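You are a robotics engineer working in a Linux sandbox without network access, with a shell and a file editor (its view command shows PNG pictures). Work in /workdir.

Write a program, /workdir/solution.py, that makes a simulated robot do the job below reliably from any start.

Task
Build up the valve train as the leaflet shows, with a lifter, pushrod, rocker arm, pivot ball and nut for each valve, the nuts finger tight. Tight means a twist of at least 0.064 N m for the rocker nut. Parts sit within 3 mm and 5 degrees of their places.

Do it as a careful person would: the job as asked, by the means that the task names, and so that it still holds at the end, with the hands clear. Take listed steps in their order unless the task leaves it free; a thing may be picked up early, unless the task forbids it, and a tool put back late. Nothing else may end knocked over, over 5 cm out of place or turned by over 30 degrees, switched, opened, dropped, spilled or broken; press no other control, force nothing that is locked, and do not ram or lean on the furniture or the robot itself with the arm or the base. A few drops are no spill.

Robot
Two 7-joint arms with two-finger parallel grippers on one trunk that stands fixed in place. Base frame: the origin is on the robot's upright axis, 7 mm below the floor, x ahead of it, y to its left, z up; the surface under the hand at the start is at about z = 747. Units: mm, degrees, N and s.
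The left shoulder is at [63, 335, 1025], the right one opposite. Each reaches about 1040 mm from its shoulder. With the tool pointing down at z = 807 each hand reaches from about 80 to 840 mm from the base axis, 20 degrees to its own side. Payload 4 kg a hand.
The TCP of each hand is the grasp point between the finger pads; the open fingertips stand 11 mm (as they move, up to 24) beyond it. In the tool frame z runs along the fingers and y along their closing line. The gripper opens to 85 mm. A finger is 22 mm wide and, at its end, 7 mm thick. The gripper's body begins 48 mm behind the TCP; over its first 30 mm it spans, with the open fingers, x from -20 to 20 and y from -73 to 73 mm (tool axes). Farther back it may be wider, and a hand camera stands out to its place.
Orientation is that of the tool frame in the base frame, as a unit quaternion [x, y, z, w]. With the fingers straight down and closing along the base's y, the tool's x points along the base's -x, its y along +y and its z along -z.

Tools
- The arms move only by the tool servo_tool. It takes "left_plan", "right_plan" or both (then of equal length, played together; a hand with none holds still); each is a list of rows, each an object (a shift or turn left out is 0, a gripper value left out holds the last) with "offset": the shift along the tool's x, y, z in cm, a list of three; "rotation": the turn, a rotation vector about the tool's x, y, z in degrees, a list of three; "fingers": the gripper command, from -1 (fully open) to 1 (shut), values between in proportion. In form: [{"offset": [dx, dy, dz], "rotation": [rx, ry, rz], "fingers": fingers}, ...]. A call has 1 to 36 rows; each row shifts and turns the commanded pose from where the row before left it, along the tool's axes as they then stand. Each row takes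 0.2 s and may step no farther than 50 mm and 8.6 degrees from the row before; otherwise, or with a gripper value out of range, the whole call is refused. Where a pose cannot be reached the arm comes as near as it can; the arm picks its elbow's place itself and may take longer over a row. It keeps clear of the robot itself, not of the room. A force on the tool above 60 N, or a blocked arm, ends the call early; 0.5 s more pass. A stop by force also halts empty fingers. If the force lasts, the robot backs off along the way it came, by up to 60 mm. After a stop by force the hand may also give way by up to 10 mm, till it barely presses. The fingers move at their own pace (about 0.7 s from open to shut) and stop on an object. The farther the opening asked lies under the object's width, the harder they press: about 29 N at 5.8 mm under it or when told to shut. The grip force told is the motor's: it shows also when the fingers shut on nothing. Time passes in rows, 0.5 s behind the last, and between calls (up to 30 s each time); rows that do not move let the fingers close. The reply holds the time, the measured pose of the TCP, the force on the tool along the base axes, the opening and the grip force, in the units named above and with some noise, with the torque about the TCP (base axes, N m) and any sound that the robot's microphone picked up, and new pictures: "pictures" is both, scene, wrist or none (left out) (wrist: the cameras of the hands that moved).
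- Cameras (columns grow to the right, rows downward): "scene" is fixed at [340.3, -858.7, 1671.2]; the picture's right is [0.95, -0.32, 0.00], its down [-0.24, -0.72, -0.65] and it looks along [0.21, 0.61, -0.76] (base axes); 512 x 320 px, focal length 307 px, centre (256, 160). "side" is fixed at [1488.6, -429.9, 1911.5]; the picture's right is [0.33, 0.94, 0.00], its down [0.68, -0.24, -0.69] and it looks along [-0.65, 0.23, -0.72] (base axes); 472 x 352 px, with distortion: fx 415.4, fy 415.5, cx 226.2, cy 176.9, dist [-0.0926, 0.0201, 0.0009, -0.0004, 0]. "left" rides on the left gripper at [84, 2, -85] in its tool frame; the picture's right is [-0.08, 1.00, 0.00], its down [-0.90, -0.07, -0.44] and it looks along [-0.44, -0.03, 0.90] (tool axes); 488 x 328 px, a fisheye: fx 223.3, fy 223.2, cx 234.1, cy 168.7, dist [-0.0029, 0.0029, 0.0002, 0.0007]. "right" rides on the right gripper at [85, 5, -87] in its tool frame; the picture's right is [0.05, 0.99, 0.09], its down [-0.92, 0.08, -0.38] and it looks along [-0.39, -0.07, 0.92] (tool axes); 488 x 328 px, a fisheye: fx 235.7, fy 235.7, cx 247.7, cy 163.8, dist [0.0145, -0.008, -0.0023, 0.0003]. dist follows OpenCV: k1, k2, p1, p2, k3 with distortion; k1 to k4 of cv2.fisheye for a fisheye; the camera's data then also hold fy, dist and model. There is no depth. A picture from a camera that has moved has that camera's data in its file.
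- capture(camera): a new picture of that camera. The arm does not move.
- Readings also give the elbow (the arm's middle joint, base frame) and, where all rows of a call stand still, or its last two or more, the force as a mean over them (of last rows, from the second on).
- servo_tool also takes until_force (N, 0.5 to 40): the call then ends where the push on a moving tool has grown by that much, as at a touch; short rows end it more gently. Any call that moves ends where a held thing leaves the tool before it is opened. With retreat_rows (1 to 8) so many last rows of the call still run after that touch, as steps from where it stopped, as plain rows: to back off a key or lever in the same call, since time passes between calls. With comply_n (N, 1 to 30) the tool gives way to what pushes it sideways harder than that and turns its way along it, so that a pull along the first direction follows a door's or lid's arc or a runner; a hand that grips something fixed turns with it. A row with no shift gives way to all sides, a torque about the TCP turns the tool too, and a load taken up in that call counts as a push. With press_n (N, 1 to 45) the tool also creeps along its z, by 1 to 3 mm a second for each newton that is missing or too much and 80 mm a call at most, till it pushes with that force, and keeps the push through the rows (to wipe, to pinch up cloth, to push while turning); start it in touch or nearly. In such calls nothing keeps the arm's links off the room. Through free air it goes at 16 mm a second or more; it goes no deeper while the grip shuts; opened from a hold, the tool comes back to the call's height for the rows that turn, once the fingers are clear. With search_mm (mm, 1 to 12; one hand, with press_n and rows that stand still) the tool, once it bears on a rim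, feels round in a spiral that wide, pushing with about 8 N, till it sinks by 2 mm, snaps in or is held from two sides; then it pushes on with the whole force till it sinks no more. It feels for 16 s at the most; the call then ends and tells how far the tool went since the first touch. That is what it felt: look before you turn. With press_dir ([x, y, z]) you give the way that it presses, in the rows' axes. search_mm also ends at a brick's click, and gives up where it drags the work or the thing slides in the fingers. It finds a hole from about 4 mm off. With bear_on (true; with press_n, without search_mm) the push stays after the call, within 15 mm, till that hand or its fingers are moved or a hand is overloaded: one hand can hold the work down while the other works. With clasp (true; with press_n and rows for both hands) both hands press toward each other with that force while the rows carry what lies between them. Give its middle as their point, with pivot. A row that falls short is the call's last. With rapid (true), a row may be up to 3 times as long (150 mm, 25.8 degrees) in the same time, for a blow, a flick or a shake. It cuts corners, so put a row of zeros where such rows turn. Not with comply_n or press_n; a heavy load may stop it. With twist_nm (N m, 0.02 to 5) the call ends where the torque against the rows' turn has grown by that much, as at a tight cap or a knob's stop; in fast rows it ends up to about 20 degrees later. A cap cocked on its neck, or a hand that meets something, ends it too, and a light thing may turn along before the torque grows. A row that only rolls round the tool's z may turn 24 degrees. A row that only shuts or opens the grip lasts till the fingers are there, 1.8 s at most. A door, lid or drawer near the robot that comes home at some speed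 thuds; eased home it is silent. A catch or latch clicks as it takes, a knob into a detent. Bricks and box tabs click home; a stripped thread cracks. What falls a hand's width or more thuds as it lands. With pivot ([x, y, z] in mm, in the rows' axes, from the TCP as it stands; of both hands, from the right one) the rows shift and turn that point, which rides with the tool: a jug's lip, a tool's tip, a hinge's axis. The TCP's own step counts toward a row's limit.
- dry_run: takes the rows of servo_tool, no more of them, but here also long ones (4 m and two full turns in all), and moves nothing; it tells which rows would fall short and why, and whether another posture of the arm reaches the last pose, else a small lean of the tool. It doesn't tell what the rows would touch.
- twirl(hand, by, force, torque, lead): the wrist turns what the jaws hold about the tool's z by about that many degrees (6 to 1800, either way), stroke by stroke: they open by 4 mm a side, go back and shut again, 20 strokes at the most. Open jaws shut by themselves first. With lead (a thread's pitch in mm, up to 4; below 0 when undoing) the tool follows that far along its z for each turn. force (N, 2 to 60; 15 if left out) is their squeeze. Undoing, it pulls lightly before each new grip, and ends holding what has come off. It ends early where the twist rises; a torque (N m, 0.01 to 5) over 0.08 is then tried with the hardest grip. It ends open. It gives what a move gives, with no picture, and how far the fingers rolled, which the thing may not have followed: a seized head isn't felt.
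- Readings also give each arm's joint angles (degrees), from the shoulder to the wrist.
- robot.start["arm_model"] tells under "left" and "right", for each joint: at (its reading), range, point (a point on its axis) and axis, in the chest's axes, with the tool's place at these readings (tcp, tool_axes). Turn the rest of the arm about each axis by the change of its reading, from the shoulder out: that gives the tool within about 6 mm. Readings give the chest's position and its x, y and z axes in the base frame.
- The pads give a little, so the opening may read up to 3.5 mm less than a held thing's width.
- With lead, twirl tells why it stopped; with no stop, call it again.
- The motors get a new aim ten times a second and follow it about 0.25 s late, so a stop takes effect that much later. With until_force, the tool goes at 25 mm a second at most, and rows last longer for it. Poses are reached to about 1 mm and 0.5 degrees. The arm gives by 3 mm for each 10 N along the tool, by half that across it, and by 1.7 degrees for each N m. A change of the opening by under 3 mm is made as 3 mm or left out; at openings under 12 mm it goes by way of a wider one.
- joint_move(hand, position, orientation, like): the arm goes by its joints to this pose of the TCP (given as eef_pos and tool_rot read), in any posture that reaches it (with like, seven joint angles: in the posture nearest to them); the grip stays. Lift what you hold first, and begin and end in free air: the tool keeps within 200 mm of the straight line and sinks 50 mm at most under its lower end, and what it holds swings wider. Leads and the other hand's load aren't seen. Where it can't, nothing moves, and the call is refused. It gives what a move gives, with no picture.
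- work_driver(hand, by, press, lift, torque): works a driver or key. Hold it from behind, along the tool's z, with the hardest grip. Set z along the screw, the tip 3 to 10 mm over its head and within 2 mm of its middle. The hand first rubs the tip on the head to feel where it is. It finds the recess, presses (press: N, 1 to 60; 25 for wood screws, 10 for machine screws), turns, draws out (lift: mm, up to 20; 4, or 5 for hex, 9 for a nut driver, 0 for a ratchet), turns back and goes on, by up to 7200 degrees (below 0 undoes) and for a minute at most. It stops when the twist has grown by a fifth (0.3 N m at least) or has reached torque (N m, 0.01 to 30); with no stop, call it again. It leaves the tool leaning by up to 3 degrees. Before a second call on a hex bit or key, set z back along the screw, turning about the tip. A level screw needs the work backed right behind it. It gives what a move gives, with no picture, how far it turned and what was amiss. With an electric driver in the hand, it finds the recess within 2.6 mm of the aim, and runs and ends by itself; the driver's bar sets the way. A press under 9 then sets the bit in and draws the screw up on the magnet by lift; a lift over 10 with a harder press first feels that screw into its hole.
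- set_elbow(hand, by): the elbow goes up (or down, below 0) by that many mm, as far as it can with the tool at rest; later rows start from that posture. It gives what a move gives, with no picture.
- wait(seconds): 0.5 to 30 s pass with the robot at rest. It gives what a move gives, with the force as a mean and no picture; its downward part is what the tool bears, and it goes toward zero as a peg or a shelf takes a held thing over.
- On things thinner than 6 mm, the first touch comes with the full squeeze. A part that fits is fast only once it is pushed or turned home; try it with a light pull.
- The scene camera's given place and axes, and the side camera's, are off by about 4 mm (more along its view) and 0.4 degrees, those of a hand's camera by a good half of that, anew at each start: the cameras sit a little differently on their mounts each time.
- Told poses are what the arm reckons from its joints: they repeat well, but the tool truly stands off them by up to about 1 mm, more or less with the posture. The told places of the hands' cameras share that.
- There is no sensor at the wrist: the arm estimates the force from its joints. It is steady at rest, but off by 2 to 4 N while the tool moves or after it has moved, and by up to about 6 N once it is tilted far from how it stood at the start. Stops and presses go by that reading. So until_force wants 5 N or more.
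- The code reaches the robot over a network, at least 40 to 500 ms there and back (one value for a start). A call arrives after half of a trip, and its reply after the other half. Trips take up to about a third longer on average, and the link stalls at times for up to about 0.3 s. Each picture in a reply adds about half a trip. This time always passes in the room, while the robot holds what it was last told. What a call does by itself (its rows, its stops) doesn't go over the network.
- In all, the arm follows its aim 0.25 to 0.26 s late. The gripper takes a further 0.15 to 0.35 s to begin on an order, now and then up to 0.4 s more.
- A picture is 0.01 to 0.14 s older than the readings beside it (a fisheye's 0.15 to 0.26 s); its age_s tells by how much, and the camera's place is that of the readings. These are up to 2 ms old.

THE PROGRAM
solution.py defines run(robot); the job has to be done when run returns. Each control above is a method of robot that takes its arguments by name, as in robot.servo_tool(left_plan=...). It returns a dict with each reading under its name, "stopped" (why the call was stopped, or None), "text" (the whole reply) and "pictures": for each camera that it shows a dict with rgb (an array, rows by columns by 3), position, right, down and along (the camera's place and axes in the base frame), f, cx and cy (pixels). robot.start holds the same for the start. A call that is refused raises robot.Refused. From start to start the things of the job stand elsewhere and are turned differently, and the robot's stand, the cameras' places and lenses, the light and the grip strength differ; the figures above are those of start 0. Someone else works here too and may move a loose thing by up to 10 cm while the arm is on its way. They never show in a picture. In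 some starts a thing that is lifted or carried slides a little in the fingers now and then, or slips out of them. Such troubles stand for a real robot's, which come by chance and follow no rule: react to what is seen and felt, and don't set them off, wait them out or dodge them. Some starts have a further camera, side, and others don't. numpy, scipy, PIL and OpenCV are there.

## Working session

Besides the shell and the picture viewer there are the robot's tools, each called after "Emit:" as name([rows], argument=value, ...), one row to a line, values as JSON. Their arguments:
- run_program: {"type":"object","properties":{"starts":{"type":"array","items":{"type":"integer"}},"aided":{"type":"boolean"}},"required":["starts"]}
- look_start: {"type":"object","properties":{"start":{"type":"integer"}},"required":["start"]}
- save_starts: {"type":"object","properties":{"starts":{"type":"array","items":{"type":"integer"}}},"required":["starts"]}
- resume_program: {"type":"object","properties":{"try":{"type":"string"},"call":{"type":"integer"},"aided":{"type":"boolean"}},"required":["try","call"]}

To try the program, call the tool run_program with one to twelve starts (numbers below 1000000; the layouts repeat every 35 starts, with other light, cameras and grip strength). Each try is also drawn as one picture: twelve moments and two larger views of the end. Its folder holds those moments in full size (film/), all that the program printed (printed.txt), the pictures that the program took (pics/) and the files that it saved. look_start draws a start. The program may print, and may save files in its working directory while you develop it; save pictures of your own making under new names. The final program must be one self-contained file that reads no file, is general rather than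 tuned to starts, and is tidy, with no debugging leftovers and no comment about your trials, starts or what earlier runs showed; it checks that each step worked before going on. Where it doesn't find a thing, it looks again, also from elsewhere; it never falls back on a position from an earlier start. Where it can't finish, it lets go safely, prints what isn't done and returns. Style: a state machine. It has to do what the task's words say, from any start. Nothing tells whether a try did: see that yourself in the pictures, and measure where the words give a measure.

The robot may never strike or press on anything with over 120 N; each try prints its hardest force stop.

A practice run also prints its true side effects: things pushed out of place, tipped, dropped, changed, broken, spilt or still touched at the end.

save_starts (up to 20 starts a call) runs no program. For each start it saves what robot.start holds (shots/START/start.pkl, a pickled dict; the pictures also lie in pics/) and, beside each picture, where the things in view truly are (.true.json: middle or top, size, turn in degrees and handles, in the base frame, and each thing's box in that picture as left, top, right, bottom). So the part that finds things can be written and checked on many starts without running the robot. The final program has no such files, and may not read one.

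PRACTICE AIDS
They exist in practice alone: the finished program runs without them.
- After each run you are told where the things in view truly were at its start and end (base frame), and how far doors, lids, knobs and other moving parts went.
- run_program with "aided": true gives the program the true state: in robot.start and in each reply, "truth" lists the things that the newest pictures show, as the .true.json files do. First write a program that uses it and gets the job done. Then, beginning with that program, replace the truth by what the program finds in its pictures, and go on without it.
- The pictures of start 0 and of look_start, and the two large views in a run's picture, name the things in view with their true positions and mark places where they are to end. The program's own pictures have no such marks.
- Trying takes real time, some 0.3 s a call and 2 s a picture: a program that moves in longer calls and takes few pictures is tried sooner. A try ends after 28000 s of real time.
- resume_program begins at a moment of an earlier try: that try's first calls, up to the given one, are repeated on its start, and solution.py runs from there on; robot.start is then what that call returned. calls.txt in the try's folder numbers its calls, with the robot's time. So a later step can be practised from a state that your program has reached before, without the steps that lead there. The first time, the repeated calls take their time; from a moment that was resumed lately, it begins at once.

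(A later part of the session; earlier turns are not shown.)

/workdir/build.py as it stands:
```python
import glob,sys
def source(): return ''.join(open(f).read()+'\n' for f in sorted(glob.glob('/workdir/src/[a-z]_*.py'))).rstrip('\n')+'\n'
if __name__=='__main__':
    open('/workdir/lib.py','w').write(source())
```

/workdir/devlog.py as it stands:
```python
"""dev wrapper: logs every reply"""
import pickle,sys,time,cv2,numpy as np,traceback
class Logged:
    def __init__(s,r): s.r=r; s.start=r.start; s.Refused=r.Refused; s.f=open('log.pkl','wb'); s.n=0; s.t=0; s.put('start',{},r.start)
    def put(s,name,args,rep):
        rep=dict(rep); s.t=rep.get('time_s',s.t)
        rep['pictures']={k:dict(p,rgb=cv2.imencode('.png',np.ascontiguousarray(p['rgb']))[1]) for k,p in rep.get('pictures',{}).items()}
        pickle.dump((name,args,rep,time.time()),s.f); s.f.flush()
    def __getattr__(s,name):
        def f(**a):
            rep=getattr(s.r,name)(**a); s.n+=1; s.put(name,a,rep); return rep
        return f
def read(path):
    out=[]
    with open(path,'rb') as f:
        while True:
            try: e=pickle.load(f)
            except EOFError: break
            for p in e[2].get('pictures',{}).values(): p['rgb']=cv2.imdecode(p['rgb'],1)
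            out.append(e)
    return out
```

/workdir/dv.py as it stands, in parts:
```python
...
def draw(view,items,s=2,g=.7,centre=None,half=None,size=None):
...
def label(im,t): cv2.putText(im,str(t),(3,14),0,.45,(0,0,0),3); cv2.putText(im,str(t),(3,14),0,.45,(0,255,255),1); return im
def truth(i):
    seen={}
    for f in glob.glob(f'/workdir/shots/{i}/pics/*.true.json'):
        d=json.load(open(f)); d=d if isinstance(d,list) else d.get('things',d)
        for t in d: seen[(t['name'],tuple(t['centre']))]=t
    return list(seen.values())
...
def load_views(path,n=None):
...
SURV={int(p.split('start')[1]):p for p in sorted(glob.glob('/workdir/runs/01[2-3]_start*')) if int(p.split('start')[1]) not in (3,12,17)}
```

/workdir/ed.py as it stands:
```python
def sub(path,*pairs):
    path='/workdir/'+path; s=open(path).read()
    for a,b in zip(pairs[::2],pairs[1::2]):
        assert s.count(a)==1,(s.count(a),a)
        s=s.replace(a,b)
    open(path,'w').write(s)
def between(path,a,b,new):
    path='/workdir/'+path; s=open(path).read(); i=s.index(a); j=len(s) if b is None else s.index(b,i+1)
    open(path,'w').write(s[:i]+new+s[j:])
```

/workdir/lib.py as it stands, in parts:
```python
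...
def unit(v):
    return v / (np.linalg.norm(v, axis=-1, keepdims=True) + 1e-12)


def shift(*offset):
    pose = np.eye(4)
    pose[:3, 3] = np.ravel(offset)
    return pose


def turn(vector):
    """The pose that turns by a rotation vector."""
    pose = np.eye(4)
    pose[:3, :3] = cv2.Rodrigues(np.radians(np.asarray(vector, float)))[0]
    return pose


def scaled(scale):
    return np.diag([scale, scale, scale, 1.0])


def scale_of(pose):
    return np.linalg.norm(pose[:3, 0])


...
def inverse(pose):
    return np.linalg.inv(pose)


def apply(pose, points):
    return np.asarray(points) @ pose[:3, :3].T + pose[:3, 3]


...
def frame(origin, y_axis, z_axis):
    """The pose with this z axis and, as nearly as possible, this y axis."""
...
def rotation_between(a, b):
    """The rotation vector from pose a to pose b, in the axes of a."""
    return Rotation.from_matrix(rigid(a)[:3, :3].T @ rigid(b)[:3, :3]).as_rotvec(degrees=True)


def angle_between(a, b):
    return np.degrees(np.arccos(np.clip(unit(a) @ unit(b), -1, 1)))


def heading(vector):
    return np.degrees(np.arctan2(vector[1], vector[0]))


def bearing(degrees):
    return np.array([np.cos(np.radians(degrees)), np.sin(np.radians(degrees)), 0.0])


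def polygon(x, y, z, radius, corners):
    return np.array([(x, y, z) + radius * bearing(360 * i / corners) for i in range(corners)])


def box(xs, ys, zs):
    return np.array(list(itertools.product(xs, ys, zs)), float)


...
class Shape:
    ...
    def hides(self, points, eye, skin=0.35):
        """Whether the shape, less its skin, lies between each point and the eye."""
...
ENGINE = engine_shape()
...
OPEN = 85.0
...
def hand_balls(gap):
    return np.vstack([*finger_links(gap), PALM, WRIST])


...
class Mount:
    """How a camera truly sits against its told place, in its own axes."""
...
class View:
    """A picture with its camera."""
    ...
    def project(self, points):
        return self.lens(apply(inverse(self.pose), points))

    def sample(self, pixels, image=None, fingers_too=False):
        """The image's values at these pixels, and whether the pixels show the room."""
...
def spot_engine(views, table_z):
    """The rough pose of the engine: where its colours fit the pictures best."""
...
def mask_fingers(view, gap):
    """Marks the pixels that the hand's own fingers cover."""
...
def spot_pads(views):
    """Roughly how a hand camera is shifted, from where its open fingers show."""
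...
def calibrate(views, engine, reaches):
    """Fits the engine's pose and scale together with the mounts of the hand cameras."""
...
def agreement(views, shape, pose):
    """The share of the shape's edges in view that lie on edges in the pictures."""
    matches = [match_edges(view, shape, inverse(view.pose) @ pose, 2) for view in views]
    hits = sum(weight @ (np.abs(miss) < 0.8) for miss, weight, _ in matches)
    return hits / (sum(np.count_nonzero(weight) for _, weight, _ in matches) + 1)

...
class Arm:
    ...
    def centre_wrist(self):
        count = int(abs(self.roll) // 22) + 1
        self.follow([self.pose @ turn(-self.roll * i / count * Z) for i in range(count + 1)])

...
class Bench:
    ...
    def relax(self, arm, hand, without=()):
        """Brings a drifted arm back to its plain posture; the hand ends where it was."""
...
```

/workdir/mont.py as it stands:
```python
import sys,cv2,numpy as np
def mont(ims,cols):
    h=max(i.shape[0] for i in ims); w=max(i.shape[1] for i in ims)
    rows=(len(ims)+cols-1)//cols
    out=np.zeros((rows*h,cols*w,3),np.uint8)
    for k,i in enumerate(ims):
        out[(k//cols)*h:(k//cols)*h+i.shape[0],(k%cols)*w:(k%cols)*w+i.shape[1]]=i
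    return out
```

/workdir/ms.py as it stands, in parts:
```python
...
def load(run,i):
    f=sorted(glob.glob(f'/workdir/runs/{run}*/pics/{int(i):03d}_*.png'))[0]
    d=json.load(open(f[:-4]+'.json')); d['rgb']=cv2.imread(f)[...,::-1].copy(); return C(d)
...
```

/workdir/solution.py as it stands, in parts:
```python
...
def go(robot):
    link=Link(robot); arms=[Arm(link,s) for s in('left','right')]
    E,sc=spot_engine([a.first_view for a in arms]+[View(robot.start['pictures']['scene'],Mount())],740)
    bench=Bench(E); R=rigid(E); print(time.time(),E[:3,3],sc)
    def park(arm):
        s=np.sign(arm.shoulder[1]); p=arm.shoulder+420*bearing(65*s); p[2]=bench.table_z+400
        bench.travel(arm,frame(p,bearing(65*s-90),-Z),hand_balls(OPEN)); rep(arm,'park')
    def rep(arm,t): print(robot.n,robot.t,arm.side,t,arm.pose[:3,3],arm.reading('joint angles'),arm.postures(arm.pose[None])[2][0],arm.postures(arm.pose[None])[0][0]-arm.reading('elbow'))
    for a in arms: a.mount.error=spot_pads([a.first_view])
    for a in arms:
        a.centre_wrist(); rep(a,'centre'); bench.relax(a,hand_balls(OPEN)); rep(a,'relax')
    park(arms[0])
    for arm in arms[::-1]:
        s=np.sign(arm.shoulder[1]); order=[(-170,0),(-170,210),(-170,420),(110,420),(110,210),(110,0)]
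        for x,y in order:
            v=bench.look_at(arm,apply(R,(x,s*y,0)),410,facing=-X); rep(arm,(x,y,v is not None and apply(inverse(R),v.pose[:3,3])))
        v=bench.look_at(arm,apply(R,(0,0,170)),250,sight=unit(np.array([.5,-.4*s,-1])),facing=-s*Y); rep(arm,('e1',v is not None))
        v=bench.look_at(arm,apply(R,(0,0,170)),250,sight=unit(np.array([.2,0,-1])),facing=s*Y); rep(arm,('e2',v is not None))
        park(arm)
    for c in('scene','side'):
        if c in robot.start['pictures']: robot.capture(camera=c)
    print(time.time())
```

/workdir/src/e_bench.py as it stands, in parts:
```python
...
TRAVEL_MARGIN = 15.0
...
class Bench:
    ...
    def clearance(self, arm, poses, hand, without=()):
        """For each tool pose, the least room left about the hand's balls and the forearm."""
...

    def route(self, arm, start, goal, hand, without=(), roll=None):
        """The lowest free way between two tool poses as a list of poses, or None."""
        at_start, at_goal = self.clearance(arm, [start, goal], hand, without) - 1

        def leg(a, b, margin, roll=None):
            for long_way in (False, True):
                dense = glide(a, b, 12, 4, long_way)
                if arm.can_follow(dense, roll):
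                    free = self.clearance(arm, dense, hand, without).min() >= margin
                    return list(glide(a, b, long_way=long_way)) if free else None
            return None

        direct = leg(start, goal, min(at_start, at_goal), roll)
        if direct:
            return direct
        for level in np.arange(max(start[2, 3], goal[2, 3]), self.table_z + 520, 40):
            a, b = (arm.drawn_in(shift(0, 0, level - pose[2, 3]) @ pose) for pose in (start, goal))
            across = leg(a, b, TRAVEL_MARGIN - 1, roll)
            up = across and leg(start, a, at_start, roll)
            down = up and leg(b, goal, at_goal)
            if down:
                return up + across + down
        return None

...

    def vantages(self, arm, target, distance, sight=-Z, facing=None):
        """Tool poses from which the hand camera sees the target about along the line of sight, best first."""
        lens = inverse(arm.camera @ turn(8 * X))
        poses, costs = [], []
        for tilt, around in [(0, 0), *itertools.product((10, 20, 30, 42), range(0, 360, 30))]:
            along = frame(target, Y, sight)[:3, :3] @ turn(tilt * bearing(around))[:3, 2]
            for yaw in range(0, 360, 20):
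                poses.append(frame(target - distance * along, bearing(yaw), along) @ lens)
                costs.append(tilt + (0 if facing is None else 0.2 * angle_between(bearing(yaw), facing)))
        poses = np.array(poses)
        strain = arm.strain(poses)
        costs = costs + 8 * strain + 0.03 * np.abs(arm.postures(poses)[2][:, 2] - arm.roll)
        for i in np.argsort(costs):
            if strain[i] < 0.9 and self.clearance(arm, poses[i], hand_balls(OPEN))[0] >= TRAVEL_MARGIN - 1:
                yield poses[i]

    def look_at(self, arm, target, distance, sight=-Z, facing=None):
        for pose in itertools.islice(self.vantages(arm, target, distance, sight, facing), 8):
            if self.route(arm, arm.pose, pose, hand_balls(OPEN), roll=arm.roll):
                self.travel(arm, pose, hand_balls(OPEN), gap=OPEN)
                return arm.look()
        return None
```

```bash
cd /workdir && cat > src/d_arm.py <<'E'
# ---------------------------------------------------------------------------- the arms

UPPER_ARM, FOREARM, HAND = 420.8, 314.3, 309.5
NEAREST, FARTHEST = 265.0, 728.0
ROWS_PER_CALL = 36


class Trouble(Exception):
    """A step did not go as planned."""


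class Link:
    """The robot, with its newest readings."""

    def __init__(self, robot):
        self.robot = robot
        self.readings = dict(robot.start)

    def call(self, control, **arguments):
        try:
            reply = getattr(self.robot, control)(**arguments)
        except self.robot.Refused as refusal:
            raise Trouble(f"{control} was refused: {refusal}") from refusal
        self.readings.update(reply)
        return reply


def glide(start, goal, step=45.0, turn_step=8.0):
    """Poses on the straight way from start to goal, both included."""
    way, rotation = goal[:3, 3] - start[:3, 3], rotation_between(start, goal)
    count = np.ceil(max(1, np.linalg.norm(way) / step, np.linalg.norm(rotation) / turn_step))
    share = np.linspace(0, 1, int(count) + 1)[:, None]
    poses = np.tile(start, (len(share), 1, 1))
    poses[:, :3, 3] += share * way
    poses[:, :3, :3] = start[:3, :3] @ Rotation.from_rotvec(share * rotation, degrees=True).as_matrix()
    return poses


class Arm:
    """One arm with its gripper and camera. Joint angles count the same way on both arms."""

    def __init__(self, link, side):
        self.link, self.side = link, side
        self.mount = Mount()
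        self.opening = OPEN
        model = link.readings["arm_model"][side]
        self.shoulder = np.array([*model["point"][0][:2], 0]) + link.readings["chest position"]
        mirror = np.sign(np.dot(model["axis"][6], model["tool_axes"][2]))
        self.signs = np.array([-mirror, 1, mirror, 1, mirror, 1, mirror])
        self.first_view = View(link.readings["pictures"][side], self.mount, self.pose)
        self.camera = inverse(self.pose) @ self.first_view.told

    def reading(self, name):
        return np.array(self.link.readings[f"{self.side}_{name}"], float)

    @property
    def pose(self):
        return shift(self.reading("eef_pos")) @ turn(Rotation.from_quat(self.reading("tool_rot")).as_rotvec(True))

    @property
    def gap(self):
        return float(self.reading("finger_gap"))

    @property
    def joints(self):
        return self.signs * self.reading("joint angles")

    def postures(self, poses):
        """For each tool pose, with the elbow up: the elbow, the wrist and the joint angles."""
        poses = np.reshape(poses, (-1, 4, 4))
        wrist = poses[:, :3, 3] - HAND * poses[:, :3, 2]
        span = np.clip(np.linalg.norm(wrist - self.shoulder, axis=1, keepdims=True), NEAREST - 15, FARTHEST + 5)
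        out = unit(wrist - self.shoulder)
        rise = np.arccos((UPPER_ARM ** 2 + span ** 2 - FOREARM ** 2) / (2 * UPPER_ARM * span))
        upper = np.cos(rise) * out + np.sin(rise) * unit(Z - out[:, 2:] * out)
        along, across = unit(span * out - UPPER_ARM * upper), unit(np.cross(Z, out))
        bend = np.stack([np.cross(across, along), across, along], 1) @ poses[:, :3, :3]
        angles = (np.arctan2(out[:, 1], out[:, 0]), np.arccos(out[:, 2:]) - rise, np.zeros(len(poses)),
                  np.arccos((upper * along).sum(1)), np.arctan2(bend[:, 1, 2], bend[:, 0, 2]),
                  np.arccos(np.clip(bend[:, 2, 2], -1, 1)), np.arctan2(-bend[:, 2, 1], bend[:, 2, 0]))
        return self.shoulder + UPPER_ARM * upper, wrist, np.degrees(np.column_stack(angles))

    def tool_poses(self, joints):
        upper = Rotation.from_euler("ZYZ", joints[:, :3], degrees=True)
        fore = upper * Rotation.from_rotvec(joints[:, 3:4] * Y, degrees=True)
        hand = fore * Rotation.from_euler("ZYZ", joints[:, 4:] + 180 * Z, degrees=True)
        poses = np.tile(np.eye(4), (len(joints), 1, 1))
        poses[:, :3, :3] = hand.as_matrix()
        poses[:, :3, 3] = self.shoulder + upper.apply(UPPER_ARM * Z) + fore.apply(FOREARM * Z) + hand.apply(HAND * Z)
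        return poses

    def strain(self, poses):
        """How near each pose brings the arm to a limit: 0 is at ease, over 1 is out of reach."""
        _, wrist, joints = self.postures(poses)
        span, out = (np.linalg.norm((wrist - self.shoulder)[:, :axes], axis=1) for axes in (3, 2))
        swing, _, _, _, twist, bend, roll = np.abs(joints).T
        spare = [(FARTHEST - span) / 30, (span - NEAREST) / 50, (out - 130) / 100, (130 - swing) / 30,
                 (140 - twist) / 50, (bend - 10) / 12, (113 - bend) / 10, (165 - roll) / 30]
        return np.maximum(1 - np.min(spare, axis=0), 0)

    def can_glide(self, poses):
        strain, joints = self.strain(poses), self.postures(poses)[2]
        return strain.max() <= max(1.05, strain[0] + 0.05) and np.abs(np.diff(joints, axis=0)).max() < 90

    def sweep(self, start, goal):
        """The tool's poses while the joints go evenly from one set of angles to another."""
        count = np.abs((goal - start) / (1.2, 1.2, 2, 2, 3, 3, 6)).max()
        return self.tool_poses(np.linspace(start, goal, 2 * int(count / 2) + 3))

    def drawn_in(self, pose):
        """The pose, moved level toward the shoulder if it lies beyond reach."""
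        out = pose[:3, 3] - HAND * pose[:3, 2] - self.shoulder
        excess = np.hypot(*out[:2]) - np.sqrt(max((FARTHEST - 3) ** 2 - out[2] ** 2, 0))
        return shift(-max(excess, 0) * bearing(heading(out))) @ pose

    def swing(self, goal, joints=None):
        """Goes to a pose by the joints, in stages where the way bulges."""
        joints = self.postures(goal)[2][0] if joints is None else joints
        way = self.sweep(self.joints, joints)
        bulge = way[:, :3, 3] - np.linspace(way[0, :3, 3], way[-1, :3, 3], len(way))
        if np.abs(bulge).max() > 120 or way[:, 2, 3].min() < way[[0, -1], 2, 3].min() - 30:
            self.swing(way[len(way) // 2], (self.joints + joints) / 2)
            self.swing(goal, joints)
            return
        reply = self.link.call("joint_move", hand=self.side, position=goal[:3, 3].tolist(),
                               orientation=Rotation.from_matrix(goal[:3, :3]).as_quat().tolist(),
                               like=(self.signs * joints).tolist())
        self.check_arrival(goal, reply)

    def follow(self, poses, gap=None, rest=0, **options):
        """Moves through the poses, of which the first is the present one, then rests for some rows."""
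        rows = [{"offset": list(a[:3, :3].T @ (b[:3, 3] - a[:3, 3]) / 10), "rotation": list(rotation_between(a, b))}
                for a, b in zip(poses, poses[1:])] + [{"offset": [0, 0, 0]} for _ in range(rest)]
        if gap is not None and gap != self.opening:
            self.opening = gap
            rows[0]["fingers"] = 1 - 2 * gap / OPEN
        for first in range(0, len(rows), ROWS_PER_CALL):
            last = first + ROWS_PER_CALL >= len(rows)
            extras = {name: value for name, value in options.items() if last or name != "pictures"}
            reply = self.link.call("servo_tool", **{f"{self.side}_plan": rows[first:first + ROWS_PER_CALL]}, **extras)
            if reply["stopped"]:
                break
        return reply

    def move(self, goal, step=45.0, turn_step=8.0, **options):
        """Goes straight to a pose through free air."""
        self.check_arrival(goal, self.follow(glide(self.pose, goal, step, turn_step), **options))

    def miss(self, goal):
        """How far the tool is from a pose, a degree counting as a millimetre."""
        return max(np.linalg.norm(goal[:3, 3] - self.pose[:3, 3]), np.linalg.norm(rotation_between(self.pose, goal)))

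    def check_arrival(self, goal, reply):
        if reply["stopped"] or self.miss(goal) > 10:
            raise Trouble(f"the {self.side} hand fell short: {reply['stopped']}")

    def look(self):
        reply = self.follow([], rest=2, pictures="wrist")
        if self.side not in reply["pictures"]:
            reply = self.link.call("capture", camera=self.side)
        view = View(reply["pictures"][self.side], self.mount, self.pose)
        mask_fingers(view, round(self.gap))
        return view
E
python - <<'E'
from ed import *
between('src/e_bench.py','    def route(','    def vantages(','''    def can_glide(self, arm, start, goal, hand, margin, without=()):
        poses = glide(start, goal, 10, 4)
        return arm.can_glide(poses) and self.clearance(arm, poses, hand, without).min() >= margin

    def route(self, arm, goal, hand, without=()):
        """The lowest free way to a tool pose, as a list of (kind of motion, pose); None if there is none."""
        start = arm.pose
        at_start, at_goal = self.clearance(arm, [start, goal], hand, without) - 1
        if arm.miss(goal) < 60 and self.can_glide(arm, start, goal, hand, min(at_start, at_goal), without):
            return [(arm.move, goal)]
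        for level in np.arange(min(start[2, 3], goal[2, 3]), self.table_z + 520, 30):
            a, b = (arm.drawn_in(shift(0, 0, level - pose[2, 3]) @ pose) if level > pose[2, 3] else pose
                    for pose in (start, goal))
            if (self.clearance(arm, [a, b], hand, without).min() >= TRAVEL_MARGIN - 1
                    and self.can_glide(arm, start, a, hand, at_start, without)
                    and self.can_glide(arm, goal, b, hand, at_goal, without)):
                across = arm.sweep(*arm.postures([a, b])[2])
                if self.clearance(arm, across, hand, without).min() >= TRAVEL_MARGIN - 3:
                    return [(arm.move, a)] * (a is not start) + [(arm.swing, b)] + [(arm.move, goal)] * (b is not goal)
        return None

    def travel(self, arm, goal, hand, without=()):
        way = self.route(arm, goal, hand, without)
        if way is None:
            raise Trouble("no free way for the hand")
        for motion, pose in way:
            motion(pose)

''')
sub('src/e_bench.py','arm.postures(poses)[2][:, 2] - arm.roll','arm.postures(poses)[2][:, 6] - arm.joints[6]',
'self.route(arm, arm.pose, pose, hand_balls(OPEN), roll=arm.roll)','self.route(arm, pose, hand_balls(OPEN))','hand_balls(OPEN), gap=OPEN)','hand_balls(OPEN))')
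E
cat > t11.py <<'E'
from dv import *
for i in range(35):
    class R: start=start(i)
    link=Link(R); out=[]
    for side in('left','right'):
        a=Arm(link,side); s=np.sign(a.shoulder[1]); p=a.shoulder+420*bearing(65*s); p[2]=1140
        P=frame(p,bearing(65*s-90),-Z); q=a.postures(P)[2][0]
        assert np.abs(a.tool_poses(q[None])[0]-P).max()<1e-6
        w=a.sweep(a.joints,q); out+=[a.joints[2],w[0,2,3],w[:,2,3].min(),max(angle_between(t[:3,2],-Z) for t in w),(s*w[:,1,3]).min()-s*w[0,1,3]]
    print(i,np.array(out).round())
E
python t11.py
```

```text
0 [  -0. 1196. 1140.    0.    0.   60. 1113. 1111.    2.    0.]
1 [  -8. 1185. 1140.    0.    0.    1. 1181. 1140.    0.    0.]
2 [ -50. 1078. 1078.    2.    0.   39. 1083. 1083.    1.    0.]
3 [ -23. 1131. 1131.    1.    0.  -77. 1140. 1140.   15.    0.]
4 [ -36. 1106. 1106.    1.    0.    2. 1184. 1140.    0.    0.]
5 [ -16. 1174. 1140.    1.    0.    2. 1160. 1140.    0.    0.]
6 [  63. 1107. 1107.    2.    0.   -1. 1071. 1071.    0.    0.]
7 [ -19. 1159. 1140.    1.    0.   -1. 1203. 1140.    0.    0.]
8 [ -17. 1059. 1059.    1.    0.   89. 1082. 1062.   10.    0.]
9 [  27. 1115. 1115.    1.    0.    0. 1137. 1137.    0.    0.]
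10 [ -75. 1068. 1064.    6.    0.    2. 1168. 1140.    0.    0.]
11 [ -29. 1147. 1140.    1.    0.    6. 1074. 1074.    0.    0.]
12 [ -16. 1065. 1065.    2.    0.  -68. 1092. 1092.    2.    0.]
13 [ -85. 1141. 1114.    5.    0.   30. 1127. 1127.    1.    0.]
14 [ -10. 1149. 1140.    0.    0.  -78. 1195. 1140.   10.    0.]
15 [  62. 1138. 1127.    2.    0.    6. 1056. 1056.    0.    0.]
16 [ -12. 1172. 1140.    1.    0.  -71. 1179. 1140.   14.    0.]
17 [-106. 1157. 1101.   11.    0.   22. 1065. 1065.    1.    0.]
18 [ -14. 1166. 1140.    1.    0.    4. 1147. 1140.    0.    0.]
19 [  70. 1150. 1134.    3.    0.    0. 1172. 1140.    0.    0.]
20 [  -7. 1167. 1140.    0.    0.    6. 1070. 1070.    0.    0.]
21 [  -2. 1189. 1140.    0.    0.    1. 1195. 1140.    0.    0.]
22 [  -6. 1175. 1140.    0.    0.   33. 1146. 1139.    1.    0.]
23 [  -2. 1172. 1140.    0.    0.   76. 1094. 1089.    4.    0.]
24 [ -32. 1126. 1126.    1.    0.   41. 1164. 1140.    1.    0.]
25 [  67. 1121. 1121.   13.    0.   20. 1091. 1091.    1.    0.]
26 [ -14. 1165. 1140.    1.    0.    7. 1061. 1061.    0.    0.]
27 [  -1. 1179. 1140.    0.    0.   -0. 1167. 1140.    0.    0.]
28 [ -12. 1143. 1140.    0.    0.   98. 1137. 1104.    7.    0.]
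29 [ -68. 1120. 1116.    3.    0.   28. 1073. 1073.    1.    0.]
30 [ -51. 1173. 1140.    1.    0.   23. 1098. 1098.    1.    0.]
31 [ -69. 1182. 1140.    2.    0.   30. 1125. 1125.    1.    0.]
32 [-102. 1162. 1119.    7.    0.   38. 1106. 1106.    1.    0.]
33 [   0. 1195. 1140.    0.    0.   42. 1129. 1129.    1.    0.]
34 [ -35. 1092. 1092.    1.    0.    1. 1157. 1140.    0.    0.]
```

```bash
cd /workdir && python - <<'E'
from ed import *
sub('solution.py','''    for a in arms:
        a.centre_wrist(); rep(a,'centre'); bench.relax(a,hand_balls(OPEN)); rep(a,'relax')
    park(arms[0])
''','''    for a in arms: park(a,True)
''','def park(arm):','def park(arm,first=False):',"bench.travel(arm,frame(p,bearing(65*s-90),-Z),hand_balls(OPEN)); rep","P=frame(p,bearing(65*s-90),-Z); arm.swing(P) if first else bench.travel(arm,P,hand_balls(OPEN)); rep","arm.reading('joint angles')","arm.joints")
E
python build.py
```

```text
(no output)
```

Emit:
run_program(starts=[17,32])

```text
start 17: the program ran to its end; ended at 126 s after 44 calls; force stops 0; side effects: none; picture: runs/015_start17/film.png
truly, at the start (base frame, mm): hydraulic lifter middle [316.0, 3.0, 761.0], turned 59.0 degrees; pushrod middle [445.0, 296.0, 819.0], turned -91.0 degrees; pressed rocker arm middle [495.0, -194.0, 752.0], turned 88.0 degrees; pivot ball middle [320.0, -53.0, 740.0], turned -141.0 degrees; hydraulic lifter middle [472.0, 281.0, 771.0], turned -126.0 degrees; pushrod middle [444.0, 243.0, 819.0], turned -91.0 degrees; pressed rocker arm middle [278.0, -232.0, 743.0], turned -168.0 degrees; pivot ball middle [476.0, -400.0, 750.0], turned -29.0 degrees; hydraulic lifter middle [519.0, 231.0, 761.0], turned 173.0 degrees; pushrod middle [443.0, 189.0,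 819.0], turned -91.0 degrees; pressed rocker arm middle [290.0, -123.0, 743.0], turned -40.0 degrees; pivot ball middle [623.0, -85.0, 740.0], turned -38.0 degrees; hydraulic lifter middle [327.0, 311.0, 771.0], turned -159.0 degrees; pushrod middle [441.0, 136.0, 819.0], turned -91.0 degrees; pressed rocker arm middle [473.0, -510.0, 743.0], turned 141.0 degrees; pivot ball middle [318.0, -368.0, 743.0], turned 135.0 degrees
truly, at the end (base frame, mm): hydraulic lifter middle [316.0, 3.0, 761.0], turned 59.0 degrees; pushrod middle [445.0, 296.0, 819.0], turned -91.0 degrees; pressed rocker arm middle [495.0, -194.0, 752.0], turned 88.0 degrees; pivot ball middle [320.0, -53.0, 740.0], turned -141.0 degrees; hydraulic lifter middle [472.0, 281.0, 771.0], turned -126.0 degrees; pushrod middle [444.0, 243.0, 819.0], turned -91.0 degrees; pressed rocker arm middle [278.0, -232.0, 743.0], turned -168.0 degrees; pivot ball middle [476.0, -400.0, 750.0], turned -29.0 degrees; hydraulic lifter middle [519.0, 231.0, 761.0], turned 173.0 degrees; pushrod middle [443.0, 189.0, 819.0], turned -91.0 degrees; pressed rocker arm middle [290.0, -123.0, 743.0], turned -40.0 degrees; pivot ball middle [623.0, -85.0, 740.0], turned -38.0 degrees; hydraulic lifter middle [327.0, 311.0, 771.0], turned -159.0 degrees; pushrod middle [441.0, 136.0, 819.0], turned -91.0 degrees; pressed rocker arm middle [473.0, -510.0, 743.0], turned 141.0 degrees; pivot ball middle [318.0, -368.0, 743.0], turned 135.0 degrees

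start 32: the program ran to its end; ended at 125 s after 42 calls; force stops 0; side effects: none; picture: runs/015_start32/film.png
truly, at the start (base frame, mm): hydraulic lifter middle [502.0, 148.0, 781.0], turned -106.0 degrees; pushrod middle [575.0, 348.0, 829.0], turned -98.0 degrees; pressed rocker arm middle [598.0, 36.0, 762.0], turned -163.0 degrees; pivot ball middle [375.0, -30.0, 754.0], turned -41.0 degrees; hydraulic lifter middle [664.0, 42.0, 773.0], turned 109.0 degrees; pushrod middle [568.0, 298.0, 829.0], turned -98.0 degrees; pressed rocker arm middle [696.0, -282.0, 757.0], turned 14.0 degrees; pivot ball middle [558.0, -434.0, 754.0], turned -96.0 degrees; hydraulic lifter middle [284.0, -34.0, 773.0], turned 107.0 degrees; pushrod middle [561.0, 248.0, 829.0], turned -98.0 degrees; pressed rocker arm middle [371.0, -446.0, 757.0], turned -75.0 degrees; pivot ball middle [469.0, -179.0, 757.0], turned 3.0 degrees; hydraulic lifter middle [408.0, 435.0, 773.0], turned -120.0 degrees; pushrod middle [554.0, 198.0, 829.0], turned -98.0 degrees; pressed rocker arm middle [467.0, -231.0, 767.0], turned -59.0 degrees; pivot ball middle [559.0, -153.0, 754.0], turned 167.0 degrees
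truly, at the end (base frame, mm): hydraulic lifter middle [502.0, 148.0, 781.0], turned -106.0 degrees; pushrod middle [575.0, 348.0, 829.0], turned -98.0 degrees; pressed rocker arm middle [598.0, 36.0, 762.0], turned -163.0 degrees; pivot ball middle [375.0, -30.0, 754.0], turned -41.0 degrees; hydraulic lifter middle [664.0, 42.0, 773.0], turned 109.0 degrees; pushrod middle [568.0, 298.0, 829.0], turned -98.0 degrees; pressed rocker arm middle [696.0, -282.0, 757.0], turned 14.0 degrees; pivot ball middle [558.0, -434.0, 754.0], turned -96.0 degrees; hydraulic lifter middle [284.0, -34.0, 773.0], turned 107.0 degrees; pushrod middle [561.0, 248.0, 829.0], turned -98.0 degrees; pressed rocker arm middle [371.0, -446.0, 757.0], turned -75.0 degrees; pivot ball middle [469.0, -179.0, 757.0], turned 3.0 degrees; hydraulic lifter middle [408.0, 435.0, 773.0], turned -120.0 degrees; pushrod middle [554.0, 198.0, 829.0], turned -98.0 degrees; pressed rocker arm middle [467.0, -231.0, 767.0], turned -59.0 degrees; pivot ball middle [559.0, -153.0, 754.0], turned 167.0 degrees
```

```bash
cd /workdir && cut -c1-230 runs/015_start17/out.txt; tail -4 runs/015_start32/out.txt | cut -c1-200; grep -c False runs/015_start32/out.txt
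```

```text
1799074790.5729303 [485. -45. 740.] 2.1411082233844394
2 11.2 left park [ 237.4  711.1 1140. ] [64.4 14.7  1.2 72.  -0.4 93.4  0.5] [65.1 14.7  0.  72.1 -0.1 93.3  0. ] [ 3.9 -1.9 -0.2]
4 19.8 right park [ 237.6 -711.  1140.5] [-62.4  14.5  -4.1  72.2   1.2  93.2  -1.5] [-65.2  14.6   0.   72.1   0.2  93.1  -0.2] [0.4 1.  0.1]
7 28.0 right (-170, 0, array([-171.7,   -0.4,  410.6])) [ 264.   -38.5 1051.7] [ 53.9   0.5  12.6 107.5 -15.1  63.5  70. ] [ 66.7   0.1   0.  107.9 -15.1  63.5  70.1] [-5.7  2.5 -0.3]
9 30.7 right (-170, 210, array([-170.5, -210. ,  410.2])) [ 269.9 -231.5 1051.2] [ 41.1 -19.    0.2 122.5 -13.4  66.7  63.2] [ 41.8 -19.    0.  122.6 -13.5  66.8  63.8] [-2.2  2.9 -0.3]
11 38.6 right (-170, 420, array([-170., -420.,  410.])) [ 264.5 -457.7 1051.5] [-48.8 -16.   -1.  120.8  14.5  68.  -56.5] [-49.8 -15.9   0.  120.7  14.8  68.1 -56.7] [5.5 4.  0.5]
13 42.2 right (110, 420, array([ 108.9, -420.5,  410.1])) [ 544.4 -458.2 1051.6] [-21.7  16.7   2.2  87.9   8.6  61.7 -25. ] [-20.   16.7   0.   87.9   9.5  61.8 -25.7] [ 3.6  8.8 -0. ]
15 45.6 right (110, 210, array([ 109.2, -210.1,  409.9])) [ 544.4 -247.9 1051.3] [ 7.9 14.1  1.5 91.4  0.2 58.3  7.1] [ 9.2 14.1  0.  91.5  0.7 58.3  6.8] [-0.7  7.6 -0.3]
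17 48.8 right (110, 0, array([109.3,  -0.5, 410.2])) [ 544.5  -38.  1051.7] [33.5 24.9  1.4 75.6 -7.6 64.9 34.9] [34.5 24.9  0.  75.6 -6.9 64.9 34.5] [-5.1  7.4  0.8]
19 56.4 right ('e1', True) [ 412.6  -47.6 1052.8] [ 53.6   4.6  -0.2 109.6 -31.3  46.3 149.6] [ 53.7   4.6   0.  109.7 -31.4  46.4 149.8] [-4.8  3.4  0.1]
21 69.0 right ('e2', True) [ 440.4  -94.1 1055.2] [ 25.4   7.8  -0.9  99.7  12.5  56.5 -65.2] [ 24.8   7.8   0.   99.7  12.2  56.5 -64.8] [-1.9  4.2 -0.3]
23 74.6 right park [ 237.6 -710.9 1139.9] [-62.7  14.5  -3.4  72.4   0.8  93.1  -1. ] [-64.9  14.6   0.   72.2  -0.1  93.1  -0.1] [ 1.1 -0.1  0.2]
26 83.2 left (-170, 0, array([-166. ,    1.3,  409.2])) [ 272.5  -55.4 1045.2] [-72.4  11.8  -1.8  97.   21.1  63.8 -84.5] [-74.   11.8   0.   97.1  20.7  63.8 -84.3] [-7.1 -2.6 -0.2]
28 86.2 left (-170, 210, array([-165.7,  210.7,  409.3])) [ 272.8  154.2 1045.3] [-56.8 -14.9   0.7 122.8  17.6  59.2 -65.7] [-56.4 -14.9   0.  122.7  17.5  59.2 -65.9] [-5.  -3.7  0.4]
30 92.0 left (-170, 420, array([-94.5, 420.8, 402.5])) [ 326.4  364.4 1048. ] [ 12.6 -11.7   1.2 117.3  -5.9  65.3  13.7] [ 13.8 -11.7   0.  117.4  -6.2  65.2  13.9] [ 1.4 -7.2  0.1]
32 95.0 left (110, 420, array([114.8, 421.2, 409. ])) [ 553.1  365.  1044.9] [ 8.4 12.6 -0.8 96.  -6.9 51.9  9.1] [ 7.6 12.7  0.  95.9 -7.2 52.   9.2] [ 1.4 -6.7  0.5]
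34 98.6 left (110, 210, array([114. , 211. , 409.5])) [ 552.8  154.1 1045.3] [-21.3  16.1  -1.2  91.4   6.2  52.5 -27.3] [-22.4  16.    0.   91.5   5.8  52.4 -27.2] [-2.4 -7.1  0. ]
36 101.6 left (110, 0, array([114.4,   1.3, 409.3])) [ 552.8  -55.5 1044.9] [-43.1  31.9  -0.8  66.7  13.3  64.8 -49.8] [-43.7  31.9   0.   66.9  12.7  64.6 -49.6] [-5.4 -5.4  0.2]
38 108.0 left ('e1', True) [ 443.4  -25.  1054.3] [ -52.2   16.5    0.8   90.4   18.2   55.7 -141.7] [ -51.8   16.5    0.    90.4   18.5   55.8 -142.1] [-3.  -2.7  0.2]
40 119.5 left ('e2', True) [ 439.1   -5.3 1048.7] [-32.8  13.2  -2.7  95.8 -12.8  50.4  51.2] [-35.1  13.1   0.   96.  -13.7  50.5  51.9] [-5.  -7.7 -0.3]
42 125.5 left park [ 236.6  710.9 1140. ] [63.6 14.6  2.3 72.2 -0.6 93.3  0.7] [65.2 14.7  0.  72.1 -0.  93.4  0.1] [ 2.9 -1.1 -0.2]
1799074870.3098476
36 106.7 left ('e1', True) [ 435.8    6.8 1060.5] [ -56.4   10.6    2.5  100.6   29.    49.8 -152.2] [ -54.5   10.7    0.   100.5   29.8   50.1 -153.1] [-1.8 -1.6  0.3]
38 119.0 left ('e2', True) [ 459.3   53.  1062. ] [-25.9  11.8  -4.1  93.8  -8.9  56.5  53.1] [-29.4  11.6   0.   94.  -10.1  56.5  54. ] [-5.5 -8.6 -0.1]
40 124.8 left park [ 236.8  710.4 1150.2] [64.3 14.6  1.6 70.3 -0.7 95.1  0.9] [65.3 14.6  0.  70.3 -0.3 95.   0.3] [ 3.1 -1.6 -0.1]
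1799074868.7701497
0
```

```bash
cd /workdir
python - <<'E'
from ed import *
between('dv.py','SURV=',None,'''SURV={int(p.split('start')[1]):p for p in sorted(glob.glob('/workdir/runs/01[2-5]_start*'))}
def survey(i):
    """calibrated survey views and engine"""
    f=f'/workdir/cache/s{i}.pkl'
    if not os.path.exists(f):
        L,M,V=load_views(SURV[i],18)
        E,sc=spot_engine(V[:2]+[View(L[0][2]['pictures']['scene'],Mount())],740)
        for h in M: M[h].error=spot_pads([v for v in V if v.side==h])
        for v in V: v.clear=v.lit.copy(); mask_fingers(v,85)
        E=calibrate(V,E,(10,8,6,4,3,2,2,1.5))
        pickle.dump((E,{h:M[h].error for h in M}),open(f,'wb'))
    E,err=pickle.load(open(f,'rb')); L,M,V=load_views(SURV[i],18)
    for h in M: M[h].error=err[h]
    for v in V: v.clear=v.lit.copy(); mask_fingers(v,85)
    return V,E
''')
E
mkdir -p cache; cat > t11.py <<'E'
from dv import *
ims=[]
for i in sorted(SURV):
    t=time.time(); V,E=survey(i); T=truth(i); s=scale_of(E)
    ls=[x for x in T if 'lifter' in x['name']]
    print(i,E[:3,3],round(s,3),round(agreement(V,ENGINE,E),2),round(min(x['centre'][2]-x['size'][2]/2 for x in ls)-E[2,3],1),round(ls[0]['size'][2]/s,1),len(T),round(time.time()-t,1))
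print(T[0])
E
python t11.py
```

```text
0 [ 618.3  -160.99  746.32] 0.988 0.7 0.7 50.6 16 4.6
1 [ 469.25 -109.1   738.79] 0.973 0.73 -0.3 50.4 16 4.6
2 [600.61 -85.25 730.89] 0.934 0.8 0.6 50.3 16 4.5
3 [ 528.98 -156.66  732.24] 0.93 0.76 -0.7 50.6 16 4.4
4 [467.58 -57.41 746.24] 1.021 0.73 1.3 50.0 16 4.6
5 [534.87 -72.19 728.94] 1.062 0.76 1.6 49.9 16 4.6
6 [508.2  257.66 739.56] 1.048 0.62 -1.1 50.6 16 4.5
7 [ 621.39 -164.76  749.46] 1.053 0.78 -15.0 50.3 16 4.3
8 [ 500.26 -191.68  731.92] 1.018 0.78 0.6 50.1 16 4.6
9 [461.51  12.99 742.68] 1.032 0.73 -0.7 50.4 16 4.6
10 [578.35   2.93 731.74] 0.935 0.74 0.8 50.3 16 4.9
11 [485.9   -7.8  742.63] 1.047 0.76 -0.1 50.6 16 5.0
12 [ 540.58 -364.6   742.73] 0.991 0.78 -0.7 50.5 16 4.6
13 [686.65 -12.52 736.83] 1.036 0.74 0.2 50.2 16 4.6
16 [ 499.82 -217.31  745.39] 1.021 0.73 0.1 50.0 16 4.3
17 [483.93 -52.81 733.67] 1.058 0.74 0.8 50.1 16 4.5
21 [ 469.3  -150.99  745.9 ] 1.001 0.7 0.1 49.9 16 4.7
25 [462.61  43.03 741.45] 0.974 0.75 0.0 50.3 16 4.7
30 [601.76 -85.75 749.35] 0.982 0.78 0.1 49.9 16 4.6
32 [502.13   3.16 748.01] 1.001 0.81 -0.0 50.0 16 4.5
34 [ 484.37 -106.34  735.78] 1.074 0.73 0.2 50.3 16 4.4
{'name': 'hydraulic lifter', 'centre': [439.0, 33.0, 771.0], 'size': [23.0, 23.0, 54.0], 'yaw': -160.0, 'tilt': 0, 'foot_top_z': [744.0, 799.0], 'box': [140, 119, 162, 139]}
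```

```bash
cd /workdir && cat > t12.py <<'E'
from dv import *
def col(V,pts,E):
    out=[]
    for v in V:
        eye=v.pose[:3,3]; c,ok=v.sample(v.project(pts)[None]); d=unit(eye-pts)
        ok=ok[0]&~ENGINE.hides(apply(inverse(E),pts),apply(inverse(E),eye))&(d[:,2]>.8); out.append(c[0][ok])
    return np.vstack(out)
def f(c):
    if len(c)<3: return '      -            '
    l=np.log(c+8); q=np.column_stack([l[:,0]-l[:,1],l[:,1]-l[:,2]]); m=np.median(q,0); s=1.48*np.median(np.abs(q-m),0)
    return '%3d %3d~%2d %3d~%2d '%(np.median(c[:,1]),100*m[0],100*s[0],100*m[1],100*s[1])
print('      wood | rocker | ball | lifter ring | cup | plate')
for i in sorted(SURV):
    V,E=survey(i); T=truth(i); s=scale_of(E); P={}
    P['wood']=apply(E,box(range(-230,-110,6),range(-200,200,6),(0,)))
    def at(n,p): return np.vstack([apply(shift(t['centre'])@turn(t['yaw']*Z)@scaled(s),p) for t in T if n in t['name'] and t['tilt']<5])
    P['rocker']=at('rocker arm',box((-8,-4,0,4,8),(-34,-28,-22,20,26,32),(3,))); P['ball']=at('ball',polygon(0,0,5.5,7.5,12)); P['ring']=at('lifter',polygon(0,0,25,9.3,12)); P['cup']=at('lifter',polygon(0,0,25,3,5))
    P['plate']=apply(E,box(range(-50,50,8),(-143,143),(8,)))
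    for side in('left','right')[i%2:][:1]:
        print('%2d'%i,side[0],'|'.join(f(col([v for v in V if v.side==side],p,E)) for p in P.values()))
E
python t12.py
```

```text
      wood | rocker | ball | lifter ring | cup | plate
 0 l 110  38~ 2  69~ 9 |110  18~ 1  83~15 |131  12~ 6  10~ 8 | 81  15~12  14~19 |  5  17~11  -2~10 | 40   8~ 2   6~ 2 
 1 r 125  28~ 2  77~10 |126  24~ 2  93~16 |104   9~ 7   6~13 | 75  18~ 3  31~ 8 |  7   6~ 8  -9~ 8 | 69  20~12  66~62 
 2 l 137  24~ 1  48~ 3 |123   6~ 2  81~20 |140 -11~ 4  -3~ 4 |102   5~10  17~ 9 |  8  -8~ 6  -3~ 5 | 50  -7~ 4  11~ 7 
 3 r 118  19~ 1  81~ 9 |112  26~ 2 112~21 | 95   5~ 5  17~21 | 82   8~ 3  22~13 |  4  -8~ 8 -15~10 | 45   0~ 2   0~ 2 
 4 l 146  29~ 1  40~ 3 |165  14~ 2  97~11 |127   8~10  10~ 7 |111  14~ 7  19~ 8 | 21   0~ 4   0~ 6 | 77   2~ 2   7~ 1 
 5 r 141  21~ 1  56~ 5 |134  17~ 1  68~14 |168   2~ 2  -1~ 3 |142   8~ 3  10~ 6 |  9   7~ 4 -34~ 9 | 67   3~ 1  -2~ 1 
 6 l 113   6~ 1  97~12 |104   9~ 1  77~12 |146  -2~ 1   5~ 2 | 80   0~ 3  17~22 |  5   4~ 9 -15~ 8 | 44   0~ 3   1~ 2 
 7 r 144  22~ 1  59~ 5 |154  17~ 1  85~13 |138   4~ 5   4~10 |107   9~ 3  12~ 8 |  7  10~ 5 -23~ 9 | 60   4~ 1   0~ 1 
 8 l 160  17~ 1  43~ 4 |159  18~ 2  59~ 8 |168  -1~ 6   0~11 |117   6~ 3  11~ 8 | 15  -5~ 5 -12~ 8 | 82   0~ 1   0~ 1 
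 9 r 125  33~ 2  46~ 5 |119  21~ 2  75~14 |113   6~ 4   8~ 3 |111   0~10   1~15 | 12   0~ 4  -1~ 6 | 43   4~ 5   5~ 3 
10 l 121  15~ 1  53~ 3 |149  16~ 1  69~11 |173   2~ 0   3~ 2 |105   5~ 2   9~ 8 |  6   2~ 5 -28~ 8 | 54   2~ 2  -5~ 2 
11 r 156  23~ 1  73~ 7 |165  12~ 0  94~12 |139  -3~ 3  -2~ 6 | 92   7~ 5  14~12 |  6   7~ 4 -11~ 6 | 60   0~ 2   2~ 1 
12 l 145   7~ 1  52~ 3 |144   8~ 1  69~11 |152  -5~ 2   2~ 6 |101  -1~ 2  11~ 7 | 10 -23~ 5 -27~ 7 | 47  -6~ 8  -3~ 4 
13 r 144  17~ 1  43~ 3 |139  15~ 2  88~18 |120  -1~ 5   3~ 6 |103   5~ 3  10~ 6 |  8  -9~ 7 -26~ 9 | 70  -4~ 2  -3~ 2 
16 l 126  21~ 1  60~ 6 |133  13~ 1  98~11 |114   1~ 2   7~ 4 |103   9~ 4  17~10 |  6   0~ 5 -12~10 | 48   0~ 2   3~ 1 
17 r 125  24~ 2  87~15 |107  17~ 1  82~16 |123   6~ 4   7~ 9 | 95  13~ 2  25~11 |  5   3~ 5 -20~ 7 | 44  13~ 9  18~36 
21 r 133   2~ 1  58~ 5 |153   5~ 1  87~17 |123  -3~ 1   9~ 7 |105   0~ 2  15~10 | 10   1~ 8  -6~ 7 | 46   4~ 6   3~ 9 
25 r 151  17~ 1  67~ 6 |143  17~ 1 111~21 |142   2~ 2   3~ 5 |117   9~ 2  21~12 | 11   9~ 3 -13~ 8 | 73   5~ 1   3~ 1 
30 l 151   1~ 1  49~ 4 |157   3~ 0  63~ 5 |165  -6~ 1   1~ 3 |121  -4~ 2   6~ 9 | 16 -27~ 7 -36~ 9 | 43  -9~ 5  -7~ 5 
32 l 144  25~ 1  55~ 5 |160  25~ 1  92~14 |136  11~ 1   9~ 3 |120  11~ 3   9~ 9 |  9  21~ 7  -4~ 7 | 56  16~ 5   3~ 3 
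34 l  96  28~ 1  96~13 |113  19~ 1  94~10 |100  10~ 1  11~ 4 | 70  10~ 6  10~10 |  3  24~ 5  -3~ 5 | 31  14~ 4   9~ 1 
```

```bash
cd /workdir && cat > t13.py <<'E'
from dv import *
ims=[]
for i in (6,17,34,30,1,8):
    V,E=survey(i); T=truth(i); s=scale_of(E)
    for n,c in(('rocker arm',4),('ball',3),('lifter',3)):
      for t in [t for t in T if n in t['name']][:c]:
        p=np.array(t['centre']); vs=[v for v in V if v.sample(v.project(p)[None,None])[1].all() and not ENGINE.hides(apply(inverse(E),p[None]),apply(inverse(E),v.pose[:3,3]))[0]]
        v=min(vs,key=lambda v:np.linalg.norm(v.pose[:3,3]-p)); ims.append(label(draw(v,[],centre=p,half=32,size=192,g=1),i))
cv2.imwrite('v/a.png',mont(ims,10))
E
python t13.py
```

```text
(no output)
```

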